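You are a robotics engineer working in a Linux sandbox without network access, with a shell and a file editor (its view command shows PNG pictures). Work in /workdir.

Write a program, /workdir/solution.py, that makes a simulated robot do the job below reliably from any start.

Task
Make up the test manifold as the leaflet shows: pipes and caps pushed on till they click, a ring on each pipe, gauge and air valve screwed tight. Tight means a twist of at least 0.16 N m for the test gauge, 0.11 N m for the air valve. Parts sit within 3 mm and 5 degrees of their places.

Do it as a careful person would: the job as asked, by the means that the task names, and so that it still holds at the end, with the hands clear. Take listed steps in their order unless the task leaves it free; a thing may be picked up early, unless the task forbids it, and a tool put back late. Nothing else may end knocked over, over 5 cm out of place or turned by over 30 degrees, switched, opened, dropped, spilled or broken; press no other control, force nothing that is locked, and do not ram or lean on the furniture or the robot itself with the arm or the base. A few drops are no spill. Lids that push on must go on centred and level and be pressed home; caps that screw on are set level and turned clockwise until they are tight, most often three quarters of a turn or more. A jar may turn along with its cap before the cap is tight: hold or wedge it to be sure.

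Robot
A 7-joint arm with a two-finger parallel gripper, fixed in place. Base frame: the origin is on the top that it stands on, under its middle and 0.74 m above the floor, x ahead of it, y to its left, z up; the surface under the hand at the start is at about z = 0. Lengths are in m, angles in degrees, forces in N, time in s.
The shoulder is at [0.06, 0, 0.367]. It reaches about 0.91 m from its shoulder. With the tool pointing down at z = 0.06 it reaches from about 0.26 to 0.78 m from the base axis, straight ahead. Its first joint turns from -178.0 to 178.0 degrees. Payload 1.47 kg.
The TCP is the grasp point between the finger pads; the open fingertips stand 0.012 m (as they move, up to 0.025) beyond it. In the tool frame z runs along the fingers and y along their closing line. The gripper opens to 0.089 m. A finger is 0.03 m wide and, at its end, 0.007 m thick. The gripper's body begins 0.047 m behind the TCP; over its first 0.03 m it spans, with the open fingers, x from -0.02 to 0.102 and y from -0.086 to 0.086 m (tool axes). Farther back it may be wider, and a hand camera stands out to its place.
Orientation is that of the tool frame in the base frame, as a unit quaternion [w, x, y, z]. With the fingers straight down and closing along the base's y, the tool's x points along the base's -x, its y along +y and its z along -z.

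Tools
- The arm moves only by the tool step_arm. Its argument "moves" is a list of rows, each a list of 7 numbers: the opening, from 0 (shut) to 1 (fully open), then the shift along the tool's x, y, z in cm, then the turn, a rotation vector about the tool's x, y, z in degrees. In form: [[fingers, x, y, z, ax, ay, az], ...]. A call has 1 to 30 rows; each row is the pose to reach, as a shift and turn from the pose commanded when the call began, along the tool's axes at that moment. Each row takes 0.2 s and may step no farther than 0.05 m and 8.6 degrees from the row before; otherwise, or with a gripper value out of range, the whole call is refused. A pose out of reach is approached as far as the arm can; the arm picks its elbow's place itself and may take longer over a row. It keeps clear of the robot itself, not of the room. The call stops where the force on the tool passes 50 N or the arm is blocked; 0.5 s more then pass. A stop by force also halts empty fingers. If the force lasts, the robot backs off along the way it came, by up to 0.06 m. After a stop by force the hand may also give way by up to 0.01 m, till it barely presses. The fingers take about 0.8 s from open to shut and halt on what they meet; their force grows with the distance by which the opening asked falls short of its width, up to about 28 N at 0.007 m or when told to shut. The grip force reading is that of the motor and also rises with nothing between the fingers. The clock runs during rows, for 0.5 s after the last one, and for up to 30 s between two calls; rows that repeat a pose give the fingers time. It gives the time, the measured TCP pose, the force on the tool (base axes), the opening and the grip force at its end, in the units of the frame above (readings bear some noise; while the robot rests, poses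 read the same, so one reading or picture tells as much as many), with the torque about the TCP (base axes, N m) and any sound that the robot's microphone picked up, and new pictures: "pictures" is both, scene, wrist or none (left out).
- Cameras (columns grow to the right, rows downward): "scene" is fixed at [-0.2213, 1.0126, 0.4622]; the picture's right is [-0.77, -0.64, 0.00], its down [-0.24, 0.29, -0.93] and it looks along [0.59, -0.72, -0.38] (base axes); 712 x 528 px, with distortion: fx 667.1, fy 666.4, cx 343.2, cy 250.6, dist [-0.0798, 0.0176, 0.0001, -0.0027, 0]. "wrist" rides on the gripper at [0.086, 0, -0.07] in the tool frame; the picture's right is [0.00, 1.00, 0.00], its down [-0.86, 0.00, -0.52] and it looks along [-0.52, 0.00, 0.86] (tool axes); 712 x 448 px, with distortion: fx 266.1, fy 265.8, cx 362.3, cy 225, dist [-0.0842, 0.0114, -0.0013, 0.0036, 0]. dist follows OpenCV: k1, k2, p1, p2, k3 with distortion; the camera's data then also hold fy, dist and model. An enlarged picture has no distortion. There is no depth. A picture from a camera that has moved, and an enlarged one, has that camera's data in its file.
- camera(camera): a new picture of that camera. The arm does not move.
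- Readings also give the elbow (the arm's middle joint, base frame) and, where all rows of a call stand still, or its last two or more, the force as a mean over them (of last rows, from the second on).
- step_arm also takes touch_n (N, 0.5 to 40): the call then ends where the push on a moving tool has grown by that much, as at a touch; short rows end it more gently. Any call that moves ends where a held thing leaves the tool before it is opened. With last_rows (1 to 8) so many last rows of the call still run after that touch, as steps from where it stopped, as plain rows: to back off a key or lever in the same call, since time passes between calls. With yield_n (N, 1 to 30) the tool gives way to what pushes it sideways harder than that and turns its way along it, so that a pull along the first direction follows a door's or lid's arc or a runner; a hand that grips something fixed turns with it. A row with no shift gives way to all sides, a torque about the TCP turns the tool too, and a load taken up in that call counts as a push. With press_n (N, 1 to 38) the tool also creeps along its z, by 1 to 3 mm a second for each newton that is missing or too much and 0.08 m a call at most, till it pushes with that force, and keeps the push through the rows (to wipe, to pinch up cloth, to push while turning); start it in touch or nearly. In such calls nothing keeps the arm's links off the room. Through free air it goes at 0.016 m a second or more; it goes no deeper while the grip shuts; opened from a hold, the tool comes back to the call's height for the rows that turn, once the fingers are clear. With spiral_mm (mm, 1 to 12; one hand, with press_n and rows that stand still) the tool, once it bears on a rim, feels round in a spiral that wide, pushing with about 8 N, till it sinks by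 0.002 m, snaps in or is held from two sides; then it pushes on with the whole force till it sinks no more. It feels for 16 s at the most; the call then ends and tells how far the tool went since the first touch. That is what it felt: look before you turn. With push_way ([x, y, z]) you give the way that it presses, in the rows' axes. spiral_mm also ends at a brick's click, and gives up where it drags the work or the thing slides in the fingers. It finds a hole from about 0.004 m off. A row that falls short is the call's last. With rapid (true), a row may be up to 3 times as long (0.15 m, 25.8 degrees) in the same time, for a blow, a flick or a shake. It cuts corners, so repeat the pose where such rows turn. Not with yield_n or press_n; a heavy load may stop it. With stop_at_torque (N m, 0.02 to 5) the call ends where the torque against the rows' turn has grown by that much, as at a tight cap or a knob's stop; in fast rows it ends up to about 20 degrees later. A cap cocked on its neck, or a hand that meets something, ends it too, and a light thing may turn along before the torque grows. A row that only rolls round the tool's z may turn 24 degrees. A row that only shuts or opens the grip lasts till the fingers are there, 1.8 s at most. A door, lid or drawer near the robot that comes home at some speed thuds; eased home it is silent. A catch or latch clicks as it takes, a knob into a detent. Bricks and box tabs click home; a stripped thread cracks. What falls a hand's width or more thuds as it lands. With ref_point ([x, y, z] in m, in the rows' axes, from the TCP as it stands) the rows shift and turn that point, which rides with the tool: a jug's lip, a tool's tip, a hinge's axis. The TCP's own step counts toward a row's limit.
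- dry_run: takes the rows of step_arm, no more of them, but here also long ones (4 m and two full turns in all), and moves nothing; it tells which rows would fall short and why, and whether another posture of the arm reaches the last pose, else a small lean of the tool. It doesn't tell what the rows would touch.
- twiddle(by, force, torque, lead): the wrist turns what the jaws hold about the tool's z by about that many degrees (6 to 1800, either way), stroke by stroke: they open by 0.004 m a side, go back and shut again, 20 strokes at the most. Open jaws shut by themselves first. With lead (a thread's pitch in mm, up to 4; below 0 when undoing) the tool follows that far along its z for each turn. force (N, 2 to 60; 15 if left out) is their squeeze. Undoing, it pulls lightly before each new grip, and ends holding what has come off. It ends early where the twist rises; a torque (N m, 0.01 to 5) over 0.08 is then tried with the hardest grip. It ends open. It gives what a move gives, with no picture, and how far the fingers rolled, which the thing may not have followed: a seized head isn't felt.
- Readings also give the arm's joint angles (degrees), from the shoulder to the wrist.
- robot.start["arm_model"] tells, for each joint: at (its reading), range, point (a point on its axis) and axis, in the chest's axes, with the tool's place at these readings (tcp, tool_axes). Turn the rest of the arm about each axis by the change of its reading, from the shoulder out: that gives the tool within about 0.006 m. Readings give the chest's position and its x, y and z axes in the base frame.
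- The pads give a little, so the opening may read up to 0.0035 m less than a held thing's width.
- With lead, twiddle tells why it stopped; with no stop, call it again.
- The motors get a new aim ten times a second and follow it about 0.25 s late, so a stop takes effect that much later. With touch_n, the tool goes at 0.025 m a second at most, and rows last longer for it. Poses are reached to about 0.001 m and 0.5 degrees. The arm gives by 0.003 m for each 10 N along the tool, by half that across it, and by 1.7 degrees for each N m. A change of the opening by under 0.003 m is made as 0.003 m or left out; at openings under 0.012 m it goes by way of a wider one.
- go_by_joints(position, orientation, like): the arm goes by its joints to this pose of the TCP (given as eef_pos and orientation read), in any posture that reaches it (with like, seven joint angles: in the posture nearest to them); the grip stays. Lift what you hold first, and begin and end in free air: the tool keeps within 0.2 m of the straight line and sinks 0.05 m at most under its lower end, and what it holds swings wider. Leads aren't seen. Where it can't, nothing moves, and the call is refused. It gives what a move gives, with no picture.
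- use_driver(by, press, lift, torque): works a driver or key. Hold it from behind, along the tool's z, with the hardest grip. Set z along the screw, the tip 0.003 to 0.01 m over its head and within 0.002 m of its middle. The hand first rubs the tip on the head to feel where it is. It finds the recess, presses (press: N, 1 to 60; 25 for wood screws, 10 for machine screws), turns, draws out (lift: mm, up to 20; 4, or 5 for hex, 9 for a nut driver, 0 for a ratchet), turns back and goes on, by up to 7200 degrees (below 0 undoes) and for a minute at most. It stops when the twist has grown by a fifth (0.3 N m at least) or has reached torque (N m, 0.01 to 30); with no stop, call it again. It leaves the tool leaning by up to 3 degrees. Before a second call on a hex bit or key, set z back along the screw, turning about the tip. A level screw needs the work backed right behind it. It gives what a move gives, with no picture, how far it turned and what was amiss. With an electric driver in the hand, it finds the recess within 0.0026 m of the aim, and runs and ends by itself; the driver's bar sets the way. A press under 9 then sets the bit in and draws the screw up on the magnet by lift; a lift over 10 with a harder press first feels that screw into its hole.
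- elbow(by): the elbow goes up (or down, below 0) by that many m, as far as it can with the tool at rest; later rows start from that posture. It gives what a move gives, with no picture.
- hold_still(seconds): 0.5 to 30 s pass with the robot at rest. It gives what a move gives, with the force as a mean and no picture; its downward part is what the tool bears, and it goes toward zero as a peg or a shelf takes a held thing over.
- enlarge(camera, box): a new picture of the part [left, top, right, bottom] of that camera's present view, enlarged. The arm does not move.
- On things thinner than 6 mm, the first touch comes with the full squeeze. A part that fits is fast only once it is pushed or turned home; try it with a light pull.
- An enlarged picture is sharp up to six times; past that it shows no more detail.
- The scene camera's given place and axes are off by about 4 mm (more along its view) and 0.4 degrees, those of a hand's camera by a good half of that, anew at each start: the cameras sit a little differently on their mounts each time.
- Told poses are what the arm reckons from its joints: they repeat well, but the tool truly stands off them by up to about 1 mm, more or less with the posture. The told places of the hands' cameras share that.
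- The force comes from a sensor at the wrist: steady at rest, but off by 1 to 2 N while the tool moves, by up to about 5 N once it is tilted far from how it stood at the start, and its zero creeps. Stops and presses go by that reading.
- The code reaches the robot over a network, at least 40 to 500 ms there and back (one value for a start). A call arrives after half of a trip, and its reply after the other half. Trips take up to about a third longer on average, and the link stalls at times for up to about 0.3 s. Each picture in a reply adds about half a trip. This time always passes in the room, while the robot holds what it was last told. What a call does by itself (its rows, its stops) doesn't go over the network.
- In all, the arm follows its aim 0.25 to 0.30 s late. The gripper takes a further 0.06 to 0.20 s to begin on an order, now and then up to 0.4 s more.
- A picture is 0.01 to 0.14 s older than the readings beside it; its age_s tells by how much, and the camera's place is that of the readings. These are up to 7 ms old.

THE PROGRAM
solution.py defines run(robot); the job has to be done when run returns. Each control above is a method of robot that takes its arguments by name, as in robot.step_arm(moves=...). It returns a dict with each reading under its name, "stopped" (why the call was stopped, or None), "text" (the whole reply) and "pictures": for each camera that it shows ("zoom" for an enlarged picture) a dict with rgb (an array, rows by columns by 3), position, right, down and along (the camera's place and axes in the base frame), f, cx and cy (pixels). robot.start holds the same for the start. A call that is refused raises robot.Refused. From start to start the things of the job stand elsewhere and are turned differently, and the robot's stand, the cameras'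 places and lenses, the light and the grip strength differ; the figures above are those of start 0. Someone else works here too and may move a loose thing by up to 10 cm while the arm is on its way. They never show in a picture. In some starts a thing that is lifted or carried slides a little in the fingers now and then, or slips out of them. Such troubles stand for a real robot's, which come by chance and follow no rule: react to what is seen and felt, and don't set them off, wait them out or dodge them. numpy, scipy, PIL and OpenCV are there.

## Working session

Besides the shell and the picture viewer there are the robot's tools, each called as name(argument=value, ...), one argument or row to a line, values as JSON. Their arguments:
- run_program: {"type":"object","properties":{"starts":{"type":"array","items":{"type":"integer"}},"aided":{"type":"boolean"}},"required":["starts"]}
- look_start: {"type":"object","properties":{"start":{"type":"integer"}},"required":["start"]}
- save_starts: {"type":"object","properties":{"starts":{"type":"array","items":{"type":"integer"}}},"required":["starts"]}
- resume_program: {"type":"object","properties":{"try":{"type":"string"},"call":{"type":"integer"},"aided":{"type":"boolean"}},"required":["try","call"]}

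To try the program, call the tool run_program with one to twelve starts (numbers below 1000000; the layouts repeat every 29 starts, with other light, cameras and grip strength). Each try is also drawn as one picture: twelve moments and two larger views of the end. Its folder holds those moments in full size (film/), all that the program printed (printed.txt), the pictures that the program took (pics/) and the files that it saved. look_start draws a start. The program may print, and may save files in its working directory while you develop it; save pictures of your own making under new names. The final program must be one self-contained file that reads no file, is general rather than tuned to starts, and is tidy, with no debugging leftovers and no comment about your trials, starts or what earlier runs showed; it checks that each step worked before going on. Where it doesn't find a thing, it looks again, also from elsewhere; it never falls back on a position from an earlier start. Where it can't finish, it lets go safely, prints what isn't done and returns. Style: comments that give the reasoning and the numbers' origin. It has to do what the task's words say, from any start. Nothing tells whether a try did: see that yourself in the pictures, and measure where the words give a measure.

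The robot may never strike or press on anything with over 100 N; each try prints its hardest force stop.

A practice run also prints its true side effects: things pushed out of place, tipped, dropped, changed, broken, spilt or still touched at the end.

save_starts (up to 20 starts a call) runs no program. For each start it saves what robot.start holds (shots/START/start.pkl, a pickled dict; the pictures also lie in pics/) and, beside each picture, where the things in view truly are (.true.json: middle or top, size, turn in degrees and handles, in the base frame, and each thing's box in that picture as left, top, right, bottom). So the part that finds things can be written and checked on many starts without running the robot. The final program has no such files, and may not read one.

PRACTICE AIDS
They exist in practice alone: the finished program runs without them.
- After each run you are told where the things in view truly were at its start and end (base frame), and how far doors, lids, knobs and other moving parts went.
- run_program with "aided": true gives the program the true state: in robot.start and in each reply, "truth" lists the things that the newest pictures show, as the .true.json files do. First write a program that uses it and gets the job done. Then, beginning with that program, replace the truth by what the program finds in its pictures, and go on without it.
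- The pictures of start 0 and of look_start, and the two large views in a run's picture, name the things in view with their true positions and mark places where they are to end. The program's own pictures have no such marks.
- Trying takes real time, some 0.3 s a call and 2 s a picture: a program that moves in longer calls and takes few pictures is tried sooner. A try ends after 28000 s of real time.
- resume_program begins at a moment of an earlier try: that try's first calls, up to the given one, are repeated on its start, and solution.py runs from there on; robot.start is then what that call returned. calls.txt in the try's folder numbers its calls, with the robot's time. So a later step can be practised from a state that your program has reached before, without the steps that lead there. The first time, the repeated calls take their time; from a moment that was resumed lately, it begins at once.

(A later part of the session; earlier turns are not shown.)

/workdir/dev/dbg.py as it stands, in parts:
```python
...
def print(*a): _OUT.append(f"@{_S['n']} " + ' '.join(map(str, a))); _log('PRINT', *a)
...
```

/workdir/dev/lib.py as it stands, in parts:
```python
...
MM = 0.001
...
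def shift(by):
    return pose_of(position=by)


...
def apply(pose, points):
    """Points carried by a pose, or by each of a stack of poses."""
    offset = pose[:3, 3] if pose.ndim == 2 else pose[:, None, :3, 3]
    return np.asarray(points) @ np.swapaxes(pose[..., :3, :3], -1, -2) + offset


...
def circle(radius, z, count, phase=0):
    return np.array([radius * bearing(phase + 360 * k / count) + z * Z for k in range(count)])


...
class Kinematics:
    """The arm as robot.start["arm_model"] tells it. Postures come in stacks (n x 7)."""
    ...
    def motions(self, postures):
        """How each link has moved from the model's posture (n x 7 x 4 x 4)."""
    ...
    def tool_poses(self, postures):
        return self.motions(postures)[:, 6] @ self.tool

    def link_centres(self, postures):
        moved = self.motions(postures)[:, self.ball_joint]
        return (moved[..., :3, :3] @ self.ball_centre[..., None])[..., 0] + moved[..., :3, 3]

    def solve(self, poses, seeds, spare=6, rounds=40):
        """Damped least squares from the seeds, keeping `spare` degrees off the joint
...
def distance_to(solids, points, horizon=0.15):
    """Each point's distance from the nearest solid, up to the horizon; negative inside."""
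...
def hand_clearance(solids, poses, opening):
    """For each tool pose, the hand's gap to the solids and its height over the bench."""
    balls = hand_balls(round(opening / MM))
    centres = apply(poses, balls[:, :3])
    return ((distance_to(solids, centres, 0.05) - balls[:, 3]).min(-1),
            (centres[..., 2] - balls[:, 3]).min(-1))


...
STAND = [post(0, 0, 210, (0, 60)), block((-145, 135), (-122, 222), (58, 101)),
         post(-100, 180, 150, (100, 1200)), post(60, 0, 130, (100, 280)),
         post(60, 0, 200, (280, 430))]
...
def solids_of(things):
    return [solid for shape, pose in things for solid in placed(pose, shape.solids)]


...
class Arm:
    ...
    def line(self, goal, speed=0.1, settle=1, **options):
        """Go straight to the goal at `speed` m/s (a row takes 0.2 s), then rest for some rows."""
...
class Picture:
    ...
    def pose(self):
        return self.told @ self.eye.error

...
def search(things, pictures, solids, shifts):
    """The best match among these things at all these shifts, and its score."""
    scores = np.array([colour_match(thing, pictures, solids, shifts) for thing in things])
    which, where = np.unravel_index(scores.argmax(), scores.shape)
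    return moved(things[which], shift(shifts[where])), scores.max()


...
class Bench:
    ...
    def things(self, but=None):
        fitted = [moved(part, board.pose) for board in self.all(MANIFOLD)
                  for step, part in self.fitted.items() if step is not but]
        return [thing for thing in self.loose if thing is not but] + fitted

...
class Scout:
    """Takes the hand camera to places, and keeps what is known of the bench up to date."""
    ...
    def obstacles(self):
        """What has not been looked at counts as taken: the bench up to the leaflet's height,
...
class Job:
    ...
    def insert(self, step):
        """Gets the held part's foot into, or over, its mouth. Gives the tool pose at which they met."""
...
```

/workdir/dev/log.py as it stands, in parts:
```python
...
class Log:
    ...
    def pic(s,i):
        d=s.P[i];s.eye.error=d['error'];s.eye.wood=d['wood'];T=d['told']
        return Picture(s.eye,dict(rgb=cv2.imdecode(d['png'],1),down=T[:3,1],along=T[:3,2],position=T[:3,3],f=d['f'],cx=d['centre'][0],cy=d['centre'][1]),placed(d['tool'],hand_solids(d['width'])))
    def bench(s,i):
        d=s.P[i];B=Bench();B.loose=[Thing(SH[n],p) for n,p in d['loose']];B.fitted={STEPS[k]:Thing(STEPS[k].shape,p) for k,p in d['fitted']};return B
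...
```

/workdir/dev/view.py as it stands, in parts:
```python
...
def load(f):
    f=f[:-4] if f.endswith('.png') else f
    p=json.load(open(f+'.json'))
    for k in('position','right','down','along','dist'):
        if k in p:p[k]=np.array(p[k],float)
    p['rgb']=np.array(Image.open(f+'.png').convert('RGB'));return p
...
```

```bash
cd /workdir && cat src/30_world.py && cat dev/log.py && cat dev/pl.py && ./tr.sh 032_start109 148 162 260
```

```text
# ---------------------------------------------------------------- keeping clear

# A box or, with a radius, a cylinder about the z of its pose.
Solid = namedtuple("Solid", "pose half radius")


def block(xs, ys, zs):
    limits = np.array([xs, ys, zs]) * MM
    return Solid(shift(limits.mean(1)), np.ptp(limits, axis=1) / 2, 0.0)


def post(x, y, diameter, zs):
    r = diameter / 2
    return block((x - r, x + r), (y - r, y + r), zs)._replace(radius=r * MM)


def placed(pose, solids):
    return [solid._replace(pose=pose @ solid.pose) for solid in solids]


def distance_to(solids, points, horizon=0.15):
    """Each point's distance from the nearest solid, up to the horizon; negative inside."""
    flat = points.reshape(-1, 3).astype(np.float32)
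    nearest = np.full(len(flat), horizon, np.float32)
    low, high = flat.min(0, initial=np.inf) - horizon, flat.max(0, initial=-np.inf) + horizon
    for pose, half, radius in solids:
        extent = np.abs(pose[:3, :3]) @ half
        if (pose[:3, 3] + extent < low).any() or (pose[:3, 3] - extent > high).any():
            continue
        local = pose[:3, :3].T.astype(np.float32) @ (flat - pose[:3, 3].astype(np.float32)).T
        dx, dy, dz = np.abs(local) - (half - (radius, radius, 0)).astype(np.float32)[:, None]
        side = np.hypot(np.maximum(dx, 0), np.maximum(dy, 0)) + np.minimum(np.maximum(dx, dy), 0) - radius
        away = np.hypot(np.maximum(side, 0), np.maximum(dz, 0)) + np.minimum(np.maximum(side, dz), 0)
        nearest = np.minimum(nearest, away)
    return nearest.reshape(points.shape[:-1])


def crossings(solids, starts, end, grow=-0.3 * MM):
    """Which solids (rows) lie across the straight lines from the starts to the end. Unless
    told otherwise they are shrunk a little, so that a point on a surface is not hidden by it."""
    if not solids:
        return np.zeros((0, len(starts)), bool)
    poses, halves, radii = map(np.array, zip(*solids))
    to_solid = poses[:, :3, 3] - end
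    off_line = (to_solid ** 2).sum(1)[:, None] - (to_solid @ unit(starts - end).T) ** 2
    crossed = off_line < ((halves + grow) ** 2).sum(1)[:, None]
    solid, line = np.nonzero(crossed)
    start, way = (np.einsum("ni,nij->nj", v, poses[solid, :3, :3])
                  for v in (starts[line] - poses[solid, :3, 3], end - starts[line]))
    limits = (np.multiply.outer((-1, 1), np.maximum(halves[solid] + grow, 0)) - start) / (way + 1e-12)
    enter, leave = np.maximum(limits.min(0).max(1), 0), np.minimum(limits.max(0).min(1), 1)
    nearest = np.clip(-(start * way)[:, :2].sum(1) / ((way ** 2)[:, :2].sum(1) + 1e-12), enter, leave)
    off_axis = np.linalg.norm((start + nearest[:, None] * way)[:, :2], axis=1)
    crossed[solid, line] = (enter < leave) & ((off_axis < radii[solid] + grow) | (radii[solid] == 0))
    return crossed


def hand_solids(opening):
    """The pads, their links and the gripper's body, as they block the hand camera's view."""
    inner, tip = opening / MM / 2, fingertip(opening) / MM + 1
    finger = [block((-17, 17), (inner - 0.5, inner + 15), (tip - 46, tip)),
              block((-17, 17), (inner + 5, inner + 55), (tip - 90, tip - 36))]
    return finger + placed(turn(Z, 180), finger) + [block((-22, 31), (-52, 52), (-100, -46))]


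def hand_clearance(solids, poses, opening):
    """For each tool pose, the hand's gap to the solids and its height over the bench."""
    balls = hand_balls(round(opening / MM))
    centres = apply(poses, balls[:, :3])
    return ((distance_to(solids, centres, 0.05) - balls[:, 3]).min(-1),
            (centres[..., 2] - balls[:, 3]).min(-1))


# The robot's own stand: foot, plate, pole, and the arm's column up to the shoulder.
# The pole is 60 mm thick, but the robot refuses joint moves that pass close by it.
STAND = [post(0, 0, 210, (0, 60)), block((-145, 135), (-122, 222), (58, 101)),
         post(-100, 180, 150, (100, 1200)), post(60, 0, 130, (100, 280)),
         post(60, 0, 200, (280, 430))]


from vis import *
SH={s.name:s for s in vars(lib).values() if isinstance(s,Shape)}
class Log:
    def __init__(s,run):
        s.dir=sorted(glob.glob(f'/workdir/runs/*{run}'))[-1];s.P=pickle.load(open(s.dir+'/log.pkl','rb'));s.n=int(s.dir.split('start')[-1])
        r=Fake(s.n%29);s.arm=Arm(r,lambda:[]);s.eye=Eye(r,s.arm)
    def pic(s,i):
        d=s.P[i];s.eye.error=d['error'];s.eye.wood=d['wood'];T=d['told']
        return Picture(s.eye,dict(rgb=cv2.imdecode(d['png'],1),down=T[:3,1],along=T[:3,2],position=T[:3,3],f=d['f'],cx=d['centre'][0],cy=d['centre'][1]),placed(d['tool'],hand_solids(d['width'])))
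    def bench(s,i):
        d=s.P[i];B=Bench();B.loose=[Thing(SH[n],p) for n,p in d['loose']];B.fitted={STEPS[k]:Thing(STEPS[k].shape,p) for k,p in d['fitted']};return B
    def held(s,i,shape): return Thing(shape,s.P[i]['tool']@inverse(s.P[i]['grip'][0]))
if __name__=='__main__':
    L=Log(sys.argv[1]);ims=[];I=[int(a) for a in sys.argv[2:] if a[0]!='-']
    for i in I:
        p=L.pic(i);B=L.bench(i);im=p.rgb.copy()
        if '-d' in sys.argv:
            for t in B.things(): draw(p,[t],STAND,im=im)
        ims.append(cv2.resize(im,(712,448)))
    sheet(ims,'/workdir/tmp/a.png',min(len(I),2 if len(I)<5 else 3),1 if len(I)<5 else .66,I)
"""pl.py run:pic:step ... : redo the plan and the route made after a close look"""
from log import *
import time
np.set_printoptions(suppress=True,linewidth=200)
for a in sys.argv[1:]:
    r,i,st=a.split(':');i=int(i);step=STEPS[int(st)];L=Log(r.replace('s','_start'));p=L.pic(i);B=L.bench(i);A=L.arm
    S=Scout.__new__(Scout);S.bench=B;S.explored=True;A.obstacles=S.obstacles;A.posture=L.P[i]['posture'];A.pose=L.P[i]['tool']
    mid=p.on_level(np.array([[p.rgb.shape[1]/2,p.rgb.shape[0]/2]]),0)[0]
    part=min(B.all(step.shape),key=lambda t:flat_distance(centre_of(t),mid));pk,ld=Planner(A,B).plan(part,step)
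    A.opening=A.width=opening_for(pk.grip.width)
    q,c=A.posture_for([lifted(pk.tool,h,pk.way) for h in (rise_of(step.shape),-5*MM)])
    print(a,'cost %.2f'%pk.cost,ld is not None,(pk.tool[:3,3]*1000).round(),pk.tool[:3,2].round(2),round(heading(pk.tool[:3,0])),np.degrees(q).round(),round(c,2),'gaps',(A.clearance(np.array([A.posture,q]))*1000).round(),(A.link_clearance(q[None],STAND)*1000).round(),(hand_clearance(STAND,A.kin.tool_poses(q[None]),A.opening)[0]*1000).round())
    print('  straight',(A.clearance(np.linspace(A.posture,q,12))*1000).round())
    try: print('  route',len(A.route(q)))
    except Setback as e: print(e)
148 . pic 21 [228, 37, 498, 207]
148 > study <air valve [113.7 442.6 9. ] tilt90.0 yaw30.0> Picture
148 < study <air valve [113.7 442.6 9. ] tilt90.0 yaw30.0>
148 < plan ((3.808 P[130.1 414.3 28.1]z[-0.43 0.75 -0.5 ]x120 G21 [ -0. -0. 1000.]) None)
149 . 2r [0.37 0. 0. ] [130.1 428.7 185. ] F [ 0.5 -0.5 0.1] Tz -0.02 w 32.8 
150 . J[ 77 8 4 120 0 64 0] [130.1 428.9 245.3] F [ 0.2 -0.5 0.1] Tz -0.01 w 32.8 
151 . J[ 60 30 4 131 -34 1 -8] [253.2 480.5 86. ] F [ 0.3 -0.3 0.2] Tz 0.02 w 32.8 
152 . J[ 40 52 6 142 -68 -60 -17] [129.9 413.9 97.9] F [ 0.4 -0.7 -0.1] Tz -0.01 w 32.8 
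153 . 2r [0.37 0. 0. ] [130.2 414.1 97.7] F [ 0.5 -0.7 -0.1] Tz 0.0 w 32.8 
154 . pic 22 [297, 288, 429, 372]
154 grade <air valve [114.1 442.5 9. ] tilt90.0 yaw30.2> 0.84
155 . 2r [ 0.37 -0.02 -0.08] [130.1 414.1 97.8] F [ 0.6 -0.9 -0.2] Tz -0.01 w 32.8 
156 . 5r [0.37 3.5 0. ] {'touch_n': 5} [130.5 414.4 30.4] F [ 0.4 -0.7 -0.1] Tz -0.01 w 32.8 STOP  5: the arm was blocked (forearm on something outside) 
157 . 7r [ 0.37 -3.49 0. ] [130. 414. 100.5] F [ 0.7 -0.6 -0.3] Tz 0.03 w 32.8 
157 ! pick the hand was stopped on its way down to the air valve
157 ! fetch the hand was stopped on its way down to the air valve
157 PRINT air valve: the hand was stopped on its way down to the air valve
157 > regroup [air valve (-110, -40)]
157 > clear_hand air valve
158 . 10r [ 0.37 -4.99 0. ] [130.6 413.5 201. ] F [ 0.6 -0.8 -0.1] Tz -0.01 w 32.8 
158 > find_board
158 > sees_board [349.4 322.1 -0. ] 0.250 0.450
158 > look [349.4 322.1 -0. ] 0.250 0.450
159 . J[ 41 9 5 136 -40 5 1] [408. 413.6 232.9] F [ 0.5 -0.6 -0.1] Tz 0.05 w 32.8 
160 . J[ 47 -12 1 123 0 66 0] [346.2 319.4 369.5] F [ 0.3 -0.3 0.1] Tz 0.0 w 32.8 
161 . 2r [ 0.37 -0.01 -0. ] [346.6 319.4 369. ] F [ 0.1 -0.3 0. ] Tz -0.01 w 32.8 
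162 . pic 23 [156, 0, 572, 261]
162 < sees_board True
162 > look_round [130. 414. 100.5] air valve
162 > circle_round [130. 414. 0.] 0.130 0.310 22
162 > look [130. 414. 0.] 0.130 0.310 22 -89.880
```

```bash
cd /workdir && cat src/90_job.py
```

```text
# ---------------------------------------------------------------- the job

TIGHT = {GAUGE: 0.16, VALVE: 0.11}      # N m, from the task
# For screwing, a part is taken from above: (closing line, width, height of the tips on the
# part, opening that lets the fingers go round it), in mm.
SCREW_HOLDS = {GAUGE: (Y, 24, 44, 75), VALVE: (Y, 18, 15, 32)}
PITCH = 1.41 * MM                       # 18 threads an inch
# A thread finds its port from 1 mm off. The picture is twice as sure across the pads (y) as along them.
PORT_SEARCH = MM * np.array(sorted(
    ((1.2 * (column + row / 2), row, 0) for row in (0, 1, -1) for column in range(-4, 5)),
    key=lambda place: np.hypot(place[0], 2 * place[1]))[:15])
FIRMEST = 38                            # push fits take up to 35 N; the arm stops at 50


class Job:
    def __init__(self, robot):
        self.scout = Scout(robot)
        self.arm, self.bench = self.scout.arm, self.scout.bench
        self.planner = Planner(self.arm, self.bench)
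        self.grip = None        # how the part in the fingers is held
        self.source = None      # the reach at which it was taken
        self.unloaded = None    # the force reading just before a push, since its zero creeps
        self.is_home = False    # whether the last push took its part home

    def come_over(self, reach, rise):
        """Goes to the top of a reach's way, in a posture that also gets to its bottom."""
        top, bottom = (lifted(reach.tool, height, reach.way) for height in (rise, -5 * MM))
        found = self.arm.posture_for([top, bottom])
        if not found:
            raise Setback("a pose is out of reach")
        self.arm.travel(top, found[0])

    def rise(self, height, way=Z):
        """Straight out, after which the arm is free and its reading is its aim."""
        self.arm.nudge(height * way, speed=0.06)
        self.arm.aim = self.arm.pose

    def feel_down(self, tool):
        """Down to a pose unless something is in the way. A stop takes effect 0.25 s
        late, which at this speed adds 7 N."""
        return self.arm.line(tool, speed=0.008, touch_n=4)

    def downward(self):
        """The vertical in the tool's axes."""
        return (-self.arm.aim[2, :3]).tolist()

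    # -- taking and leaving parts

    def pick(self, part, reach):
        shape, grip, rise = part.shape, reach.grip, rise_of(part.shape)
        self.arm.jaws(opening_for(grip.width))
        self.planner.failed.append(reach.tool)
        self.come_over(reach, rise)
        tool = self.scout.confirm(part).pose @ inverse(part.pose) @ reach.tool
        self.arm.line(lifted(tool, rise, reach.way))
        self.bench.replace(part, None)
        try:
            if not self.arm.line(tool, touch_n=5):
                raise Setback(f"the hand was stopped on its way down to the {shape.name}")
            if not self.arm.squeeze(grip.width):
                self.arm.jaws(opening_for(grip.width))
                raise Setback(f"the fingers did not close on the {shape.name}")
            self.planner.failed.pop()
            self.grip = grip._replace(tool=grip.tool @ inverse(tool) @ self.arm.pose)
            self.source = reach._replace(tool=tool)
            self.arm.load = np.c_[apply(inverse(grip.tool), shape.spots[:40]), np.full(40, 5 * MM)]
        finally:
            self.rise(rise, reach.way)

    def put_down(self, shape, reach):
        self.come_over(reach, rise_of(shape))
        if self.arm.line(lifted(reach.tool, 15 * MM), touch_n=5):
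            self.feel_down(lifted(reach.tool, -2 * MM))
        self.arm.jaws(opening_for(reach.grip.width))
        self.bench.loose.append(on_bench(shape, reach.tool @ inverse(reach.grip.tool)))
        self.rise(rise_of(shape))

    def make_room(self, shape):
        """Puts aside the part that is nearest to one which cannot be taken, within the hand's span."""
        neighbours = [(flat_distance(centre_of(part), centre_of(other)), other)
                      for part in self.bench.all(shape) for other in self.bench.all(*KIT) if other is not part]
        for distance, other in sorted(neighbours, key=lambda pair: pair[0]):
            for pickup, lay_down in self.planner.removals(other) if distance < 0.09 else []:
                self.pick(other, pickup)
                return self.put_down(other.shape, lay_down)
        raise Setback(f"no {shape.name} is found that the hand can take")

    def fetch(self, step):
        """Ends with the step's part in the fingers, held so that it can be fitted."""
        for _ in range(4):
            for part in self.scout.locate(step.shape):
                pickup, lay_down = self.planner.plan(part, step)
                if pickup:
                    self.pick(part, pickup)
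                    if not lay_down:
                        return
                    self.put_down(step.shape, lay_down)
                    break
            else:
                self.make_room(step.shape)
        raise Setback(f"the {step.shape.name} does not come to lie so that it can be fitted")

    # -- fitting

    def line_up(self, step):
        """Sets the held part upright over its place. Gives the tool pose at which they meet."""
        for _ in range(4):
            part, mouth = self.scout.sight_in(step, inverse(self.grip.tool))
            self.grip = self.grip._replace(tool=inverse(part) @ self.arm.pose)
            foot, axis = part[:3, 3], part[:3, 2]
            meeting = shift(mouth - foot) @ swing(axis, Z, foot) @ self.arm.pose
            self.arm.line(lifted(meeting, STAND_OFF), speed=0.05)
            if flat_distance(mouth, foot) < 2.5 * MM and angle_between(axis, Z) < 2.5:
                return meeting
        raise Setback(f"the {step.shape.name} cannot be lined up")

    def holds_fast(self):
        """Whether the held part resists a light pull. Each step adds 3 to 5 N; 15 N would lift the board."""
        level = self.arm.pose[2, 3]
        for _ in range(8):
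            self.arm.nudge(1.5 * MM * Z, speed=0.01, settle=3)
            if self.arm.force[2] < self.unloaded[2] - 3.5:
                return self.arm.nudge(-2 * MM * Z, speed=0.01)
            if self.arm.pose[2, 3] > level + 2 * MM:
                break
        return False

    def sink(self, step, meeting):
        """Feels down past the pose at which the parts meet, and tells how deep it got. If the
        part rubs on the mouth's edge, the hand gives way, and a second go takes it in."""
        for _ in range(2):
            self.feel_down(lifted(self.arm.aim, meeting[2, 3] - travel_of(step) - 2 * MM - self.arm.aim[2, 3]))
            depth = meeting[2, 3] - self.arm.pose[2, 3]
            if not MM < depth < 5.5 * MM:
                break
        return depth

    def start_thread(self, step, meeting):
        """Tries place after place, lifting in between: a foot that is dragged over the rim
        cocks the part in the fingers. Tells whether the thread has caught."""
        sideways = axes_from(meeting[:3, 1], Z)
        for offset in PORT_SEARCH:
            aside = shift(sideways @ offset) @ meeting
            self.arm.line(lifted(aside, self.arm.aim[2, 3] - aside[2, 3]))
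            depth = self.sink(step, meeting)
            if depth > 4 * MM:
                unturned = self.arm.aim
                foot = (self.arm.pose @ inverse(self.grip.tool))[:3, 3]
                self.arm.line(turn(Z, -FIRST_TURN, foot) @ lifted(unturned, -MM), speed=0.02)
                if self.holds_fast():
                    return True
                self.arm.line(turn(Z, 2, foot) @ unturned, speed=0.02)
            self.rise(max(depth, 0) + 4 * MM)
        return False

    def slip_over(self, step, meeting, spiral):
        """Tells whether a pipe, ring or cap got onto its counterpart: it grips that, or has sunk
        farther than it may tip or slide in the fingers, and not gone so far aside as to miss it."""
        if self.sink(step, meeting) > 9 * MM:
            return True
        self.arm.follow([self.arm.aim] * 2, press_n=8, spiral_mm=spiral, push_way=self.downward())
        if meeting[2, 3] - self.arm.pose[2, 3] > 9 * MM > flat_distance(meeting[:3, 3], self.arm.pose[:3, 3]):
            self.sink(step, meeting)
            return True
        return self.holds_fast()

    def insert(self, step):
        """Gets the held part's foot into, or over, its mouth. Gives the tool pose at which they met."""
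        fitting = self.planner.fitting(step, self.grip) or self.planner.fitting(step, self.grip, any_way=True)
        if not fitting:
            raise Setback(f"there is no room to fit the {step.shape.name} as it is held")
        self.planner.failed.append(fitting.tool)
        self.come_over(fitting, travel_of(step) + STAND_OFF)
        # A ring that has missed is tipped in the fingers; it has to be laid down and taken anew.
        for spiral in (4,) if step.shape is RING else (4, 7):
            meeting = self.line_up(step)
            self.unloaded, self.arm.clicked = self.arm.force, False
            if self.start_thread(step, meeting) if step.shape in TIGHT else self.slip_over(step, meeting, spiral):
                self.planner.failed.pop()
                return lifted(self.arm.pose, meeting[2, 3] - self.arm.pose[2, 3])
            self.rise(meeting[2, 3] + STAND_OFF - self.arm.pose[2, 3])
            self.scout.check_board(Thing(step.shape, self.arm.pose @ inverse(self.grip.tool)))
        raise Setback(f"the {step.shape.name} does not go on")

    def push(self, most):
        """Bears down in steps of about 5 N, up to `most`. The part is home at a click, or at the
        firmest push. The arm also bends sideways, by 0.15 mm a newton (data sheet)."""
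        lowest = self.arm.pose[2, 3] - 20 * MM
        for _ in range(20):
            load = self.arm.force - self.unloaded
            self.is_home = self.arm.clicked or load[2] > FIRMEST
            if self.is_home or load[2] > most or self.arm.pose[2, 3] < lowest:
                return
            self.arm.nudge(np.r_[0.15 * load[:2], -2] * MM, speed=0.005, settle=2)

    def set_on(self, step):
        """Puts the held part on, as far as the fingers' friction can take it, and lets go."""
        end = lifted(self.insert(step), -travel_of(step))
        if step.shape in (*PIPES, CAP):
            self.push(7)        # one step more, and the part may slide in the fingers
        self.bench.fitted[step] = Thing(step.shape, inverse(self.bench.board) @ end @ inverse(self.grip.tool))
        self.arm.line(self.arm.pose, speed=0.02)        # takes the push off
        self.arm.jaws(opening_for(self.grip.width))
        self.rise(0.025, way_out(self.arm.pose))
        self.rise(travel_of(step) + 0.02)

    def press_home(self, part):
        """Presses on a part's top with the shut fingers, which cannot slide as a grip does."""
        top = apply(self.bench.board @ part.pose, 2 * part.shape.middle)
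        self.arm.jaws(0)
        reaches = [Reach(0, pose_of(leaning(azimuth, 0), top + fingertip(0) * Z), SHUT)
                   for azimuth in range(0, 360, 30)]
        reach = next(self.planner.workable(reaches, STAND + solids_of(self.bench.loose), 0.04), None)
        if not reach:
            raise Setback(f"the {part.shape.name} cannot be reached from above")
        self.come_over(reach, 0.04)
        self.arm.line(lifted(reach.tool, 6 * MM), settle=3, touch_n=4)
        self.unloaded, self.arm.clicked = self.arm.force, False
        self.feel_down(lifted(reach.tool, -3 * MM))
        self.push(FIRMEST)
        self.rise(0.05)

    def roll(self, degrees, pitch=0.0, pace=8, **options):
        """Turns clockwise about the tool's z, by `pace` degrees a row, following a thread."""
        angles = np.linspace(0, degrees, int(abs(degrees) / pace) + 2)[1:]
        poses = [self.arm.aim @ turn(Z, angle) @ shift(pitch * angle / 360 * Z) for angle in angles]
        return self.arm.follow(poses + poses[-1:] * 3, **options)

    def screw(self, step):
        """Turns a part in, by half turns, and tightens it to 1.6 times the twist that is asked."""
        across, width, height, wide = SCREW_HOLDS[step.shape]
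        part = moved(self.bench.fitted[step], self.bench.board)
        part = moved(part, swing(part.pose[:3, 2], Z, part.pose[:3, 3]))
        grip = Grip(pose_of(axes_from(across, -Z), (height * MM + fingertip(width * MM)) * Z), width * MM)
        self.arm.jaws(wide * MM)
        starts = []
        for angle in range(0, 360, min(step.shape.fold, 180)):
            tool = part.pose @ turn(Z, angle) @ grip.tool
            found = self.arm.posture_for([lifted(tool, 0.06), tool], lambda q: 2 * np.abs(q[:, 6] + 1))
            if found:
                starts.append((found[1], angle, tool, found[0]))
        if not starts:
            raise Setback(f"the {step.shape.name} cannot be reached from above")
        _, _, tool, posture = min(starts)
        self.arm.travel(lifted(tool, 0.06), posture)
        # Unless it stands as it should from here too, it is cocked, and counts as loose again.
        fitted = self.bench.fitted.pop(step)
        tool = self.scout.confirm(part).pose @ inverse(part.pose) @ tool
        self.bench.fitted[step] = fitted
        self.arm.line(lifted(tool, 0.06))
        if not self.arm.line(tool, touch_n=5):
            raise Setback(f"the hand met something on its way down to the {step.shape.name}")
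        try:
            for _ in range(12):         # twice what the thread's three turns take
                self.arm.rest()
                unloaded = self.arm.torque[2]
                if not self.arm.squeeze(grip.width):
                    raise Setback(f"the fingers did not close on the {step.shape.name}")
                stroke = min(180, 110 - np.degrees(self.arm.posture[6]))
                if not self.roll(stroke, PITCH, 6, stop_at_torque=0.09) or self.arm.torque[2] - unloaded > 0.08:
                    for _ in range(20):
                        self.roll(2, PITCH)
                        if self.arm.torque[2] - unloaded > 1.6 * TIGHT[step.shape]:
                            return
                self.arm.jaws(wide * MM)
                if self.arm.posture[6] > np.radians(20):
                    self.roll(-180, pace=18)
            del self.bench.fitted[step]
            raise Setback(f"the {step.shape.name} does not get tight")
        finally:
            self.arm.jaws(wide * MM)
            self.rise(0.07)

    def secure(self, step):
        """Makes a part that stands on its place fast. Tells whether it then sits as it should."""
        part = self.scout.inspect(step)
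        if part and step.shape in TIGHT:
            self.screw(step)
            part = self.scout.inspect(step)
        elif part and step.shape is not RING and not self.is_home:
            self.press_home(part)
            part = self.is_home and self.scout.inspect(step)
        # The task allows 3 mm, and a height from one slanted picture is unsure by as much.
        return bool(part) and abs(part.pose[2, 3] - step.home * MM) < 6 * MM

    # -- the steps, and what is done when one fails

    def clear_hand(self, shape):
        """Gets the hand up and empty: a held part goes onto free bench, or else back where it was."""
        self.rise(np.clip(0.22 - self.arm.pose[2, 3], 0.01, 0.1))
        if self.arm.load is not None:
            self.put_down(shape, next(self.planner.lay_downs(shape, self.grip), self.source))

    def regroup(self, step):
        """After a setback: frees the hand, and looks afresh at the board and at where it happened."""
        below = self.arm.pose[:3, 3]
        try:
            self.clear_hand(step.shape)
        except Setback:
            below = self.arm.pose[:3, 3]
        if self.arm.load is None:
            self.is_home = False
            self.scout.find_board()
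            # A part that left the fingers over its place may have stayed on it.
            is_over = flat_distance(below, (self.bench.board @ at(*step.place))[:3, 3]) < 0.06
            if not (is_over and self.scout.inspect(step)):
                self.scout.look_round(below, step.shape)

    def complete(self, step):
        for _ in range(8):
            try:
                if step not in self.bench.fitted:
                    if self.arm.load is None:
                        self.fetch(step)
                    self.set_on(step)
                if self.secure(step):
                    return
                raise Setback(f"the {step.shape.name} does not sit right")
            except Setback as trouble:
                print(f"{step.shape.name}: {trouble}")
                with contextlib.suppress(Setback):
                    self.regroup(step)
        raise Setback(f"the {step.shape.name} could not be fitted")

    def let_go(self):
        """The last resort for a part that is still held: straight down till it touches, and open."""
        if self.arm.load is not None:
            self.feel_down(lifted(self.arm.pose, -self.arm.pose[2, 3]))
            self.arm.jaws(opening_for(self.grip.width))
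            self.rise(0.1)


def run(robot):
    job, left = Job(robot), list(STEPS)
    try:
        job.scout.explore()
        while left:
            job.complete(left[0])
            left.pop(0)
        print("The manifold is made up.")
    except Exception as trouble:        # whatever stops the job, a held part has to be set down
        with contextlib.suppress(Setback):
            job.let_go()
        print(f"Stopped: {trouble}. Not done: {', '.join(step.shape.name for step in left)}.")
```

```bash
cd /workdir/dev && export OMP_NUM_THREADS=1 OPENBLAS_NUM_THREADS=1 && cat > ../tmp/f1.py <<'EOF'
import sys
sys.path.insert(0,'/workdir/dev')
from log import *
np.set_printoptions(suppress=True,linewidth=200,precision=1)
L=Log('032_start109');p=L.pic(22);B=L.bench(22);A=L.arm
S=Scout.__new__(Scout);S.bench=B;S.explored=True
q=L.P[22]['posture'];T=L.P[22]['tool']
print(np.degrees(q))
for dz in (0,-0.035,-0.0675):
    qq,ok=A.kin.solve((shift(dz*Z)@T)[None],q[None])
    c=A.kin.link_centres(qq)[0]
    print(dz,np.degrees(qq),ok)
    for i in range(4,len(c)):
        r=A.kin.ball_radius[i]
        print('  ',i,c[i]*1000,'stand %.0f'%((distance_to(STAND,c[i][None])[0]-r)*1000),'things %.0f'%((distance_to(solids_of(B.things()),c[i][None])[0]-r)*1000),'bench %.0f'%((c[i][2]-r)*1000))
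    print('  hand',[x*1000 for x in hand_clearance(S.obstacles(),A.kin.tool_poses(qq),0.033)])
for t in B.things(): print(t.shape.name,t.pose[:3,3]*1000)
EOF
timeout 200 python ../tmp/f1.py; grep -n "forearm" -r ../runs/*/trace.txt | cut -c1-220 | head -20; sed -n 150,160p ../runs/032_start109/calls.txt | cut -c1-400
```

```text
[ 39.6  51.7   5.5 142.1 -68.4 -60.  -16.5]
0 [[ 39.6  51.7   5.5 141.9 -68.5 -60.  -16.5]] [ True]
   4 [259.  171.1 507.6] stand 70 things 70 bench 428
   5 [313.1 223.4 489.5] stand 95 things 95 bench 434
   6 [300.5 217.3 434.2] stand 95 things 95 bench 379
   7 [287.9 211.3 378.8] stand 95 things 95 bench 324
   8 [275.3 205.2 323.5] stand 95 things 95 bench 268
   9 [262.7 199.1 268.1] stand 95 things 95 bench 213
   10 [250.1 193.1 212.8] stand 95 things 83 bench 158
   11 [237.5 187.  157.5] stand 62 things 53 bench 102
   12 [237.8 229.2 220.7] stand 95 things 85 bench 166
   13 [216.6 265.5 196.5] stand 85 things 83 bench 149
   14 [195.5 301.8 172.4] stand 75 things 88 bench 124
  hand [array([44.]), array([72.5])]
-0.035 [[ 39.9  59.1   5.2 137.9 -67.  -61.  -20.1]] [ True]
   4 [270.2 182.2 472.9] stand 70 things 70 bench 393
   5 [323.6 233.7 450.5] stand 95 things 95 bench 396
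   6 [308.5 225.7 396.1] stand 95 things 95 bench 341
   7 [293.4 217.6 341.6] stand 95 things 95 bench 287
   8 [278.4 209.5 287.2] stand 95 things 95 bench 232
   9 [263.3 201.5 232.7] stand 95 things 92 bench 178
   10 [248.2 193.4 178.2] stand 82 things 57 bench 123
   11 [233.1 185.3 123.8] stand 46 things 41 bench 69
   12 [237.7 229.2 185.7] stand 78 things 56 bench 131
   13 [216.6 265.5 161.5] stand 63 things 60 bench 114
   14 [195.5 301.8 137.4] stand 59 things 69 bench 89
  hand [array([22.6]), array([37.5])]
-0.0675 [[ 40.   65.7   5.1 133.5 -66.2 -61.6 -22.5]] [ True]
   4 [277.7 189.3 440.3] stand 70 things 70 bench 360
   5 [330.6 239.9 415.1] stand 95 things 95 bench 360
   6 [313.9 230.6 361.3] stand 95 things 95 bench 306
   7 [297.2 221.3 307.5] stand 95 things 95 bench 253
   8 [280.4 212.1 253.7] stand 95 things 95 bench 199
   9 [263.7 202.8 200. ] stand 95 things 63 bench 145
   10 [246.9 193.5 146.2] stand 66 things 38 bench 91
   11 [230.2 184.2  92.4] stand 40 things 27 bench 37
   12 [237.7 229.1 153.3] stand 60 things 33 bench 98
   13 [216.5 265.4 129.2] stand 49 things 42 bench 81
   14 [195.4 301.7 105. ] stand 52 things 56 bench 57
  hand [array([6.1]), array([5.])]
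leaflet [637.2 305.6   1.9]
red pipe [303.9 581.   18. ]
red pipe [338.5 651.2  18. ]
blue pipe [283.4 626.7  18. ]
blue pipe [358.8 605.4  18. ]
tape roll [639.5 771.5  -0. ]
spool [650.1 -98.5  -0. ]
cap [467.5 197.1   0. ]
cap [499.  121.6   0. ]
cap [523.9  58.8   0. ]
ring [ 57.7 612.8   0. ]
gauge block [420.3  41.5   0. ]
manifold [349.4 322.1  -0. ]
cap [246.2  43.9  -0. ]
ring [225.5 424.6  -0. ]
ring [ 37.3 454.1  -0. ]
ring [219.6 370.1  -0. ]
peg block [321.1 616.1   0. ]
air valve [113.7 442.6   9. ]
test gauge [389.4 387.   58.2]
../runs/032_start109/trace.txt:256: 156  366.5    . 5r [0.37 3.5  0.  ] {'touch_n': 5} [130.5 414.4  30.4] F [ 0.4 -0.7 -0.1] Tz -0.01 w 32.8 STOP stopped in row 5: the arm was blocked (forearm on something outside)  
150 355.7 s go_by_joints
151 357.9 s go_by_joints
152 360.0 s go_by_joints
153 361.1 s step_arm
154 361.3 s enlarge
155 362.8 s step_arm
156 366.5 s step_arm
157 368.7 s step_arm
158 371.4 s step_arm
159 373.6 s go_by_joints
160 375.7 s go_by_joints
```

```bash
cd /workdir/dev && export OMP_NUM_THREADS=1 OPENBLAS_NUM_THREADS=1 && cat > ../tmp/f2.py <<'EOF'
import sys
sys.path.insert(0,'/workdir/dev')
from log import *
np.set_printoptions(suppress=True,linewidth=200,precision=2)
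L=Log('032_start109');B=L.bench(22);A=L.arm;K=A.kin
print(K.points*1000);print(K.axes)
q=np.radians([[40,65.7,5.1,133.5,-66.2,-61.6,-22.5]])
M=K.motions(q)[0]
ax=M[5,:3,:3]@K.axes[5];pt=apply(M[5],K.points[5]);print('j6',pt*1000,ax)
for s in (-60,-40,-20,0,20,40,60):
    c=pt+s*MM*ax
    print(s,c*1000,distance_to(STAND,c[None])*1000,distance_to(solids_of(B.things()),c[None])*1000)
# draw the balls on the scene picture of start 0
st=pickle.load(open('/workdir/shots/0/start.pkl','rb'))
K=Kinematics(st);P=st['pictures']['scene'];im=cv2.resize(np.ascontiguousarray(P['rgb']),None,fx=2,fy=2)
q=np.radians([st['joint angles']]);M=K.motions(q)[0]
def pr(c):
    d=c-np.array(P['position']);z=d@P['along'];x,y=d@P['right']/z,d@P['down']/z;k=1-0.08*(x*x+y*y)
    return (int(2*(P['cx']+P['f']*x*k)),int(2*(P['cy']+P['f']*y*k))),z
for c,r in zip(K.link_centres(q)[0],K.ball_radius):
    u,z=pr(c);cv2.circle(im,u,int(2*P['f']*r/z),(255,0,0),1)
ax=M[5,:3,:3]@K.axes[5];pt=apply(M[5],K.points[5])
cv2.line(im,pr(pt)[0],pr(pt+0.08*ax)[0],(0,255,0),2);cv2.line(im,pr(pt)[0],pr(pt-0.08*ax)[0],(0,0,255),2)
cv2.imwrite('/workdir/tmp/a.png',im[:700,200:1300,::-1])
EOF
timeout 200 python ../tmp/f2.py
```

```text
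[[ 60.    -0.08 367.1 ]
 [ 60.    -0.08 367.1 ]
 [ 70.49  25.83 658.8 ]
 [ 84.77  76.13 653.8 ]
 [175.74 397.67 546.  ]
 [175.74 397.67 546.  ]
 [196.21 470.68 448.9 ]]
[[ 0.    0.    1.  ]
 [-0.93  0.37  0.  ]
 [ 0.04  0.09  1.  ]
 [-0.96  0.28  0.01]
 [ 0.23  0.83 -0.51]
 [-0.96  0.27 -0.  ]
 [-0.   -0.   -1.  ]]
j6 [230.12 183.97  92.23] [-0.89 -0.3   0.33]
-60 [283.8  201.95  72.35] [148.8] [27.53]
-40 [265.91 195.96  78.98] [130.91] [44.5]
-20 [248.02 189.96  85.6 ] [113.02] [62.82]
0 [230.12 183.97  92.23] [95.12] [81.85]
20 [212.23 177.97  98.86] [77.23] [99.24]
40 [194.34 171.98 105.48] [59.51] [115.52]
60 [176.44 165.99 112.11] [42.91] [132.55]
```

View /workdir/tmp/a.png

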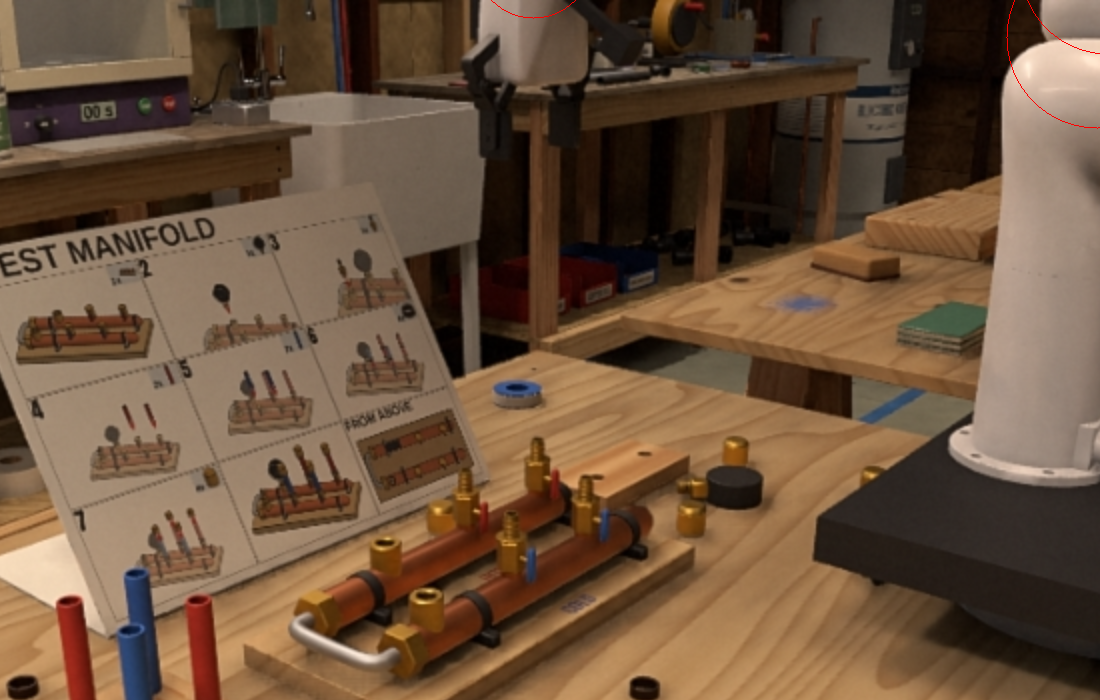

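```bash
cd /workdir && ls runs/032_start109 runs/032_start109/film | head -50; python -c "
import cv2,glob
f=sorted(glob.glob('runs/032_start109/film/*.png'))
ims=[cv2.imread(x) for x in f];print(ims[0].shape)
import numpy as np
s=[cv2.resize(i,(640,int(640*i.shape[0]/i.shape[1]))) for i in ims[1:5]]
cv2.imwrite('tmp/a.png',np.vstack([np.hstack(s[:2]),np.hstack(s[2:])]))"
```

```text
runs/032_start109:
calls.txt
film
film.png
log.pkl
pics
printed.txt
solution.py
trace.txt

runs/032_start109/film:
00_0s.png
01_33s.png
02_111s.png
03_156s.png
04_234s.png
05_346s.png
06_542s.png
07_741s.png
08_913s.png
09_1079s.png
10_1332s.png
11_1510s.png
(400, 640, 3)
```

View /workdir/tmp/a.png

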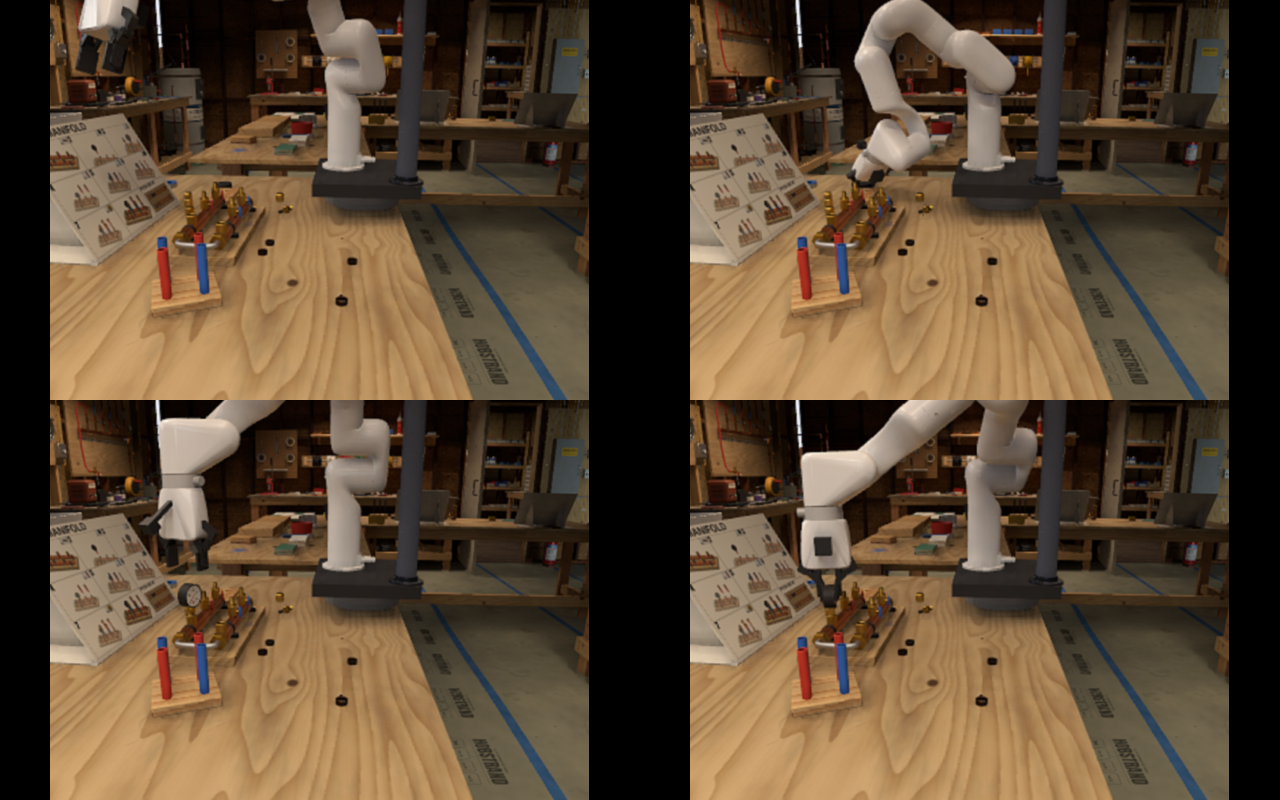

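```bash
cd /workdir/dev && export OMP_NUM_THREADS=1 OPENBLAS_NUM_THREADS=1 && cat > ../tmp/f3.py <<'EOF'
import sys
sys.path.insert(0,'/workdir/dev')
from log import *
out=[]
for f in sorted(glob.glob('/workdir/shots/*/start.pkl')):
    st=pickle.load(open(f,'rb'))
    K=Kinematics(st);P=st['pictures']['scene'];im=cv2.resize(np.ascontiguousarray(P['rgb']),None,fx=2,fy=2)
    q=np.radians([st['joint angles']]);M=K.motions(q)[0]
    def pr(c):
        d=c-np.array(P['position']);z=d@P['along'];x,y=d@P['right']/z,d@P['down']/z;k=1+P['dist'][0]*(x*x+y*y)
        return (int(2*(P['cx']+P['f']*x*k)),int(2*(P['cy']+P['f']*y*k))),z
    ax=M[5,:3,:3]@K.axes[5];pt=apply(M[5],K.points[5]);u,z=pr(pt)
    print(f.split('/')[-2],u,round(z,2),round(float(ax@P['along']),2),np.round(st['joint angles']))
EOF
timeout 200 python ../tmp/f3.py; grep -n " J\[" ../runs/032_start109/trace.txt | awk '{print $2,$3,$5,$6,$7,$8,$9,$10,$11,$12,$13,$14,$15}' | sed -n 18,40p
```

```text
0 (827, -164) 1.06 -0.92 [ 105.  -46.  -77.  120.  -46.   78. -135.]
1 (865, -178) 0.8 -0.93 [-53. -16.  16. 128.   5.  68. 141.]
10 (780, -264) 0.59 0.56 [  39.   -8.   -9.  124.   -1.   63. -149.]
11 (888, -233) 0.67 -0.59 [  57.  -27.  -30.  142.  -15.   62. -143.]
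12 (412, -234) 0.78 0.93 [  92.  -40.  -62.  128.  -36.   77. -134.]
13 (725, 7) 1.09 -0.92 [  94.  -32.  -66.  130.  -32.   68. -136.]
14 (443, -39) 0.9 -0.97 [-45.  -9.  18. 127.   3.  62. 151.]
15 (727, -63) 0.85 -0.94 [  55.  -32.  -30.  156.  -19.   54. -140.]
16 (766, -190) 0.69 -0.91 [  48.  -13.    6.  140.    2.   52. -127.]
17 (691, -190) 0.93 0.5 [-96. -52.  66. 124.  46.  86. 133.]
18 (740, -94) 1.04 -0.95 [ 100.  -37.  -73.  133.  -39.   66. -130.]
19 (543, -166) 1.01 0.73 [  72.  -30.  -40.  135.  -20.   71. -137.]
2 (392, -133) 0.96 -0.77 [ 109.  -41.  -79.  124.  -43.   71. -130.]
20 (926, -171) 0.86 -0.9 [  44.  -22.    4.  145.    2.   57. -134.]
21 (788, -114) 0.78 -0.24 [ 77. -10.   6. 129.   1.  62. -97.]
22 (619, -50) 0.76 -0.3 [  68.    6.    6.  115.   -1.   60. -106.]
23 (814, -197) 0.73 0.72 [  76.  -28.  -67.  133.  -29.   62. -153.]
24 (487, 107) 1.19 0.56 [-56. -16.   6. 145.   2.  52. 128.]
25 (880, -186) 0.67 -0.58 [ 75. -10.   6. 131.   1.  59. -99.]
26 (1362, -134) 0.75 0.36 [-50.  -7.   4. 133.   1.  54. 133.]
27 (1013, -114) 0.64 -0.27 [ 92.  -2.   6. 130.   0.  51. -81.]
28 (726, -124) 0.94 -0.97 [  60.  -13.  -29.  128.   -7.   64. -145.]
3 (910, -141) 0.75 -0.34 [  38.  -10.    6.  140.    1.   51. -138.]
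4 (661, -140) 0.67 0.66 [-74.  -6.   2. 126.   0.  60. 109.]
5 (660, -135) 0.91 -0.72 [  92.  -42.  -65.  126.  -38.   78. -137.]
6 (667, -13) 1.07 -0.18 [  95.  -34.  -65.  128.  -32.   71. -134.]
7 (1008, -312) 0.64 -0.56 [ 87.  -7.   6. 120.   1.  68. -87.]
8 (709, -89) 0.93 -0.64 [  81.  -42.  -76.  134.  -45.   66. -149.]
9 (576, -157) 1.01 0.37 [  88.  -44.  -59.  130.  -38.   79. -134.]
50 116.4 J[ 24 0 -1 141 113 -47 -55] [446.3 -68.3 298.6]
51 118.5 J[ 23 10 3 122 94 -9 -33] [627.6 158.8 319.6]
52 120.4 J[ 27 18 2 104 70 32 -6] [618.7 381.5 359.4]
53 122.9 J[ 33 37 2 66 29 111 43] [406.6 384.3 352.2]
54 124.2 J[34 48 2 80 27 88 33] [405.6 384.5 151.8] F
68 146.7 J[ 49 54 1 48 -1 109 1] [419.3 421.6 243.9]
73 155.2 J[ 91 24 -44 118 23 47 -35] [389.7 387.2 192.
119 292.3 J[ 79 46 -32 82 21 83 54] [355.1 436.9 164.8]
120 294.3 J[ 49 54 1 49 -1 109 0] [418.6 422.2 243.9]
124 301.7 J[ 44 -26 0 166 0 52 0] [220.8 154.1 184.6]
128 312.0 J[ 69 -8 -28 156 -84 11 76] [327.6 288.3 194.6]
129 314.6 J[ 98 8 -60 148 -166 -29 150] [225.7 159.3 144.3]
130 315.9 J[ 82 14 -48 152 -149 -21 129] [216.6 150.4 99.
137 328.4 J[ 117 10 -80 147 -162 -33 145] [228.9 162.3 159.5]
138 330.3 J[ 108 12 -60 144 -122 -18 145] [224.6 324.9 150.9]
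139 332.0 J[ 98 14 -39 142 -81 -4 143] [234.3 420.3 152.4]
140 335.1 J[ 79 18 2 138 -1 24 141] [130.3 419.8 99.1]
146 349.7 J[ 78 14 3 123 -1 55 1] [130.1 428.7 185.3]
150 355.7 J[ 77 8 4 120 0 64 0] [130.1 428.9 245.3]
151 357.9 J[ 60 30 4 131 -34 1 -8] [253.2 480.5 86.
152 360.0 J[ 40 52 6 142 -68 -60 -17] [129.9 413.9 97.9]
159 373.6 J[ 41 9 5 136 -40 5 1] [408. 413.6 232.9]
160 375.7 J[ 47 -12 1 123 0 66 0] [346.2 319.4 369.5]
```

```bash
cd /workdir/dev && export OMP_NUM_THREADS=1 OPENBLAS_NUM_THREADS=1 && cat > ../tmp/f4.py <<'EOF'
import sys
sys.path.insert(0,'/workdir/dev')
from log import *
out=[]
def show(rgb,P,K,q):
    S=3
    im=cv2.resize(np.ascontiguousarray(rgb),(712*S,528*S),interpolation=cv2.INTER_CUBIC)
    q=np.radians([q]);M=K.motions(q)[0]
    def pr(c):
        d=c-np.array(P['position']);z=d@P['along'];x,y=d@P['right']/z,d@P['down']/z;k=1+P['dist'][0]*(x*x+y*y)
        return (int(S*(P['cx']+P['f']*x*k)),int(S*(P['cy']+P['f']*y*k))),z
    for c,r in zip(K.link_centres(q)[0],K.ball_radius):
        u,z=pr(c);cv2.circle(im,u,int(S*P['f']*r/z),(255,0,0),1)
    ax=M[5,:3,:3]@K.axes[5];pt=apply(M[5],K.points[5])
    cv2.line(im,pr(pt)[0],pr(pt+0.08*ax)[0],(0,255,0),2);cv2.line(im,pr(pt)[0],pr(pt-0.08*ax)[0],(0,0,255),2)
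    u=pr(pt)[0];im=cv2.copyMakeBorder(im,400,400,400,400,0)
    out.append(im[u[1]+50:u[1]+700,u[0]+100:u[0]+700])
st=pickle.load(open('/workdir/shots/24/start.pkl','rb'));show(st['pictures']['scene']['rgb'],st['pictures']['scene'],Kinematics(st),st['joint angles'])
st=pickle.load(open('/workdir/shots/22/start.pkl','rb'))
import re
J=[(float(l.split()[1]),[float(x) for x in re.search(r'J\[([^\]]*)\]',l).group(1).split()]) for l in open('/workdir/runs/032_start109/trace.txt') if ' J[' in l]
print([j for j in J if 95<j[0]<118])
q=min(J,key=lambda j:abs(j[0]-111))[1]
show(cv2.imread('/workdir/runs/032_start109/film/02_111s.png')[:,50:589,::-1],st['pictures']['scene'],Kinematics(st),q)
cv2.imwrite('/workdir/tmp/a.png',np.hstack(out)[...,::-1])
EOF
timeout 200 python ../tmp/f4.py
```

```text
[(100.7, [6.0, 24.0, 0.0, 139.0, 32.0, 4.0, 6.0]), (102.7, [25.0, 37.0, -2.0, 151.0, 66.0, -46.0, 11.0]), (116.4, [24.0, 0.0, -1.0, 141.0, 113.0, -47.0, -55.0])]
```

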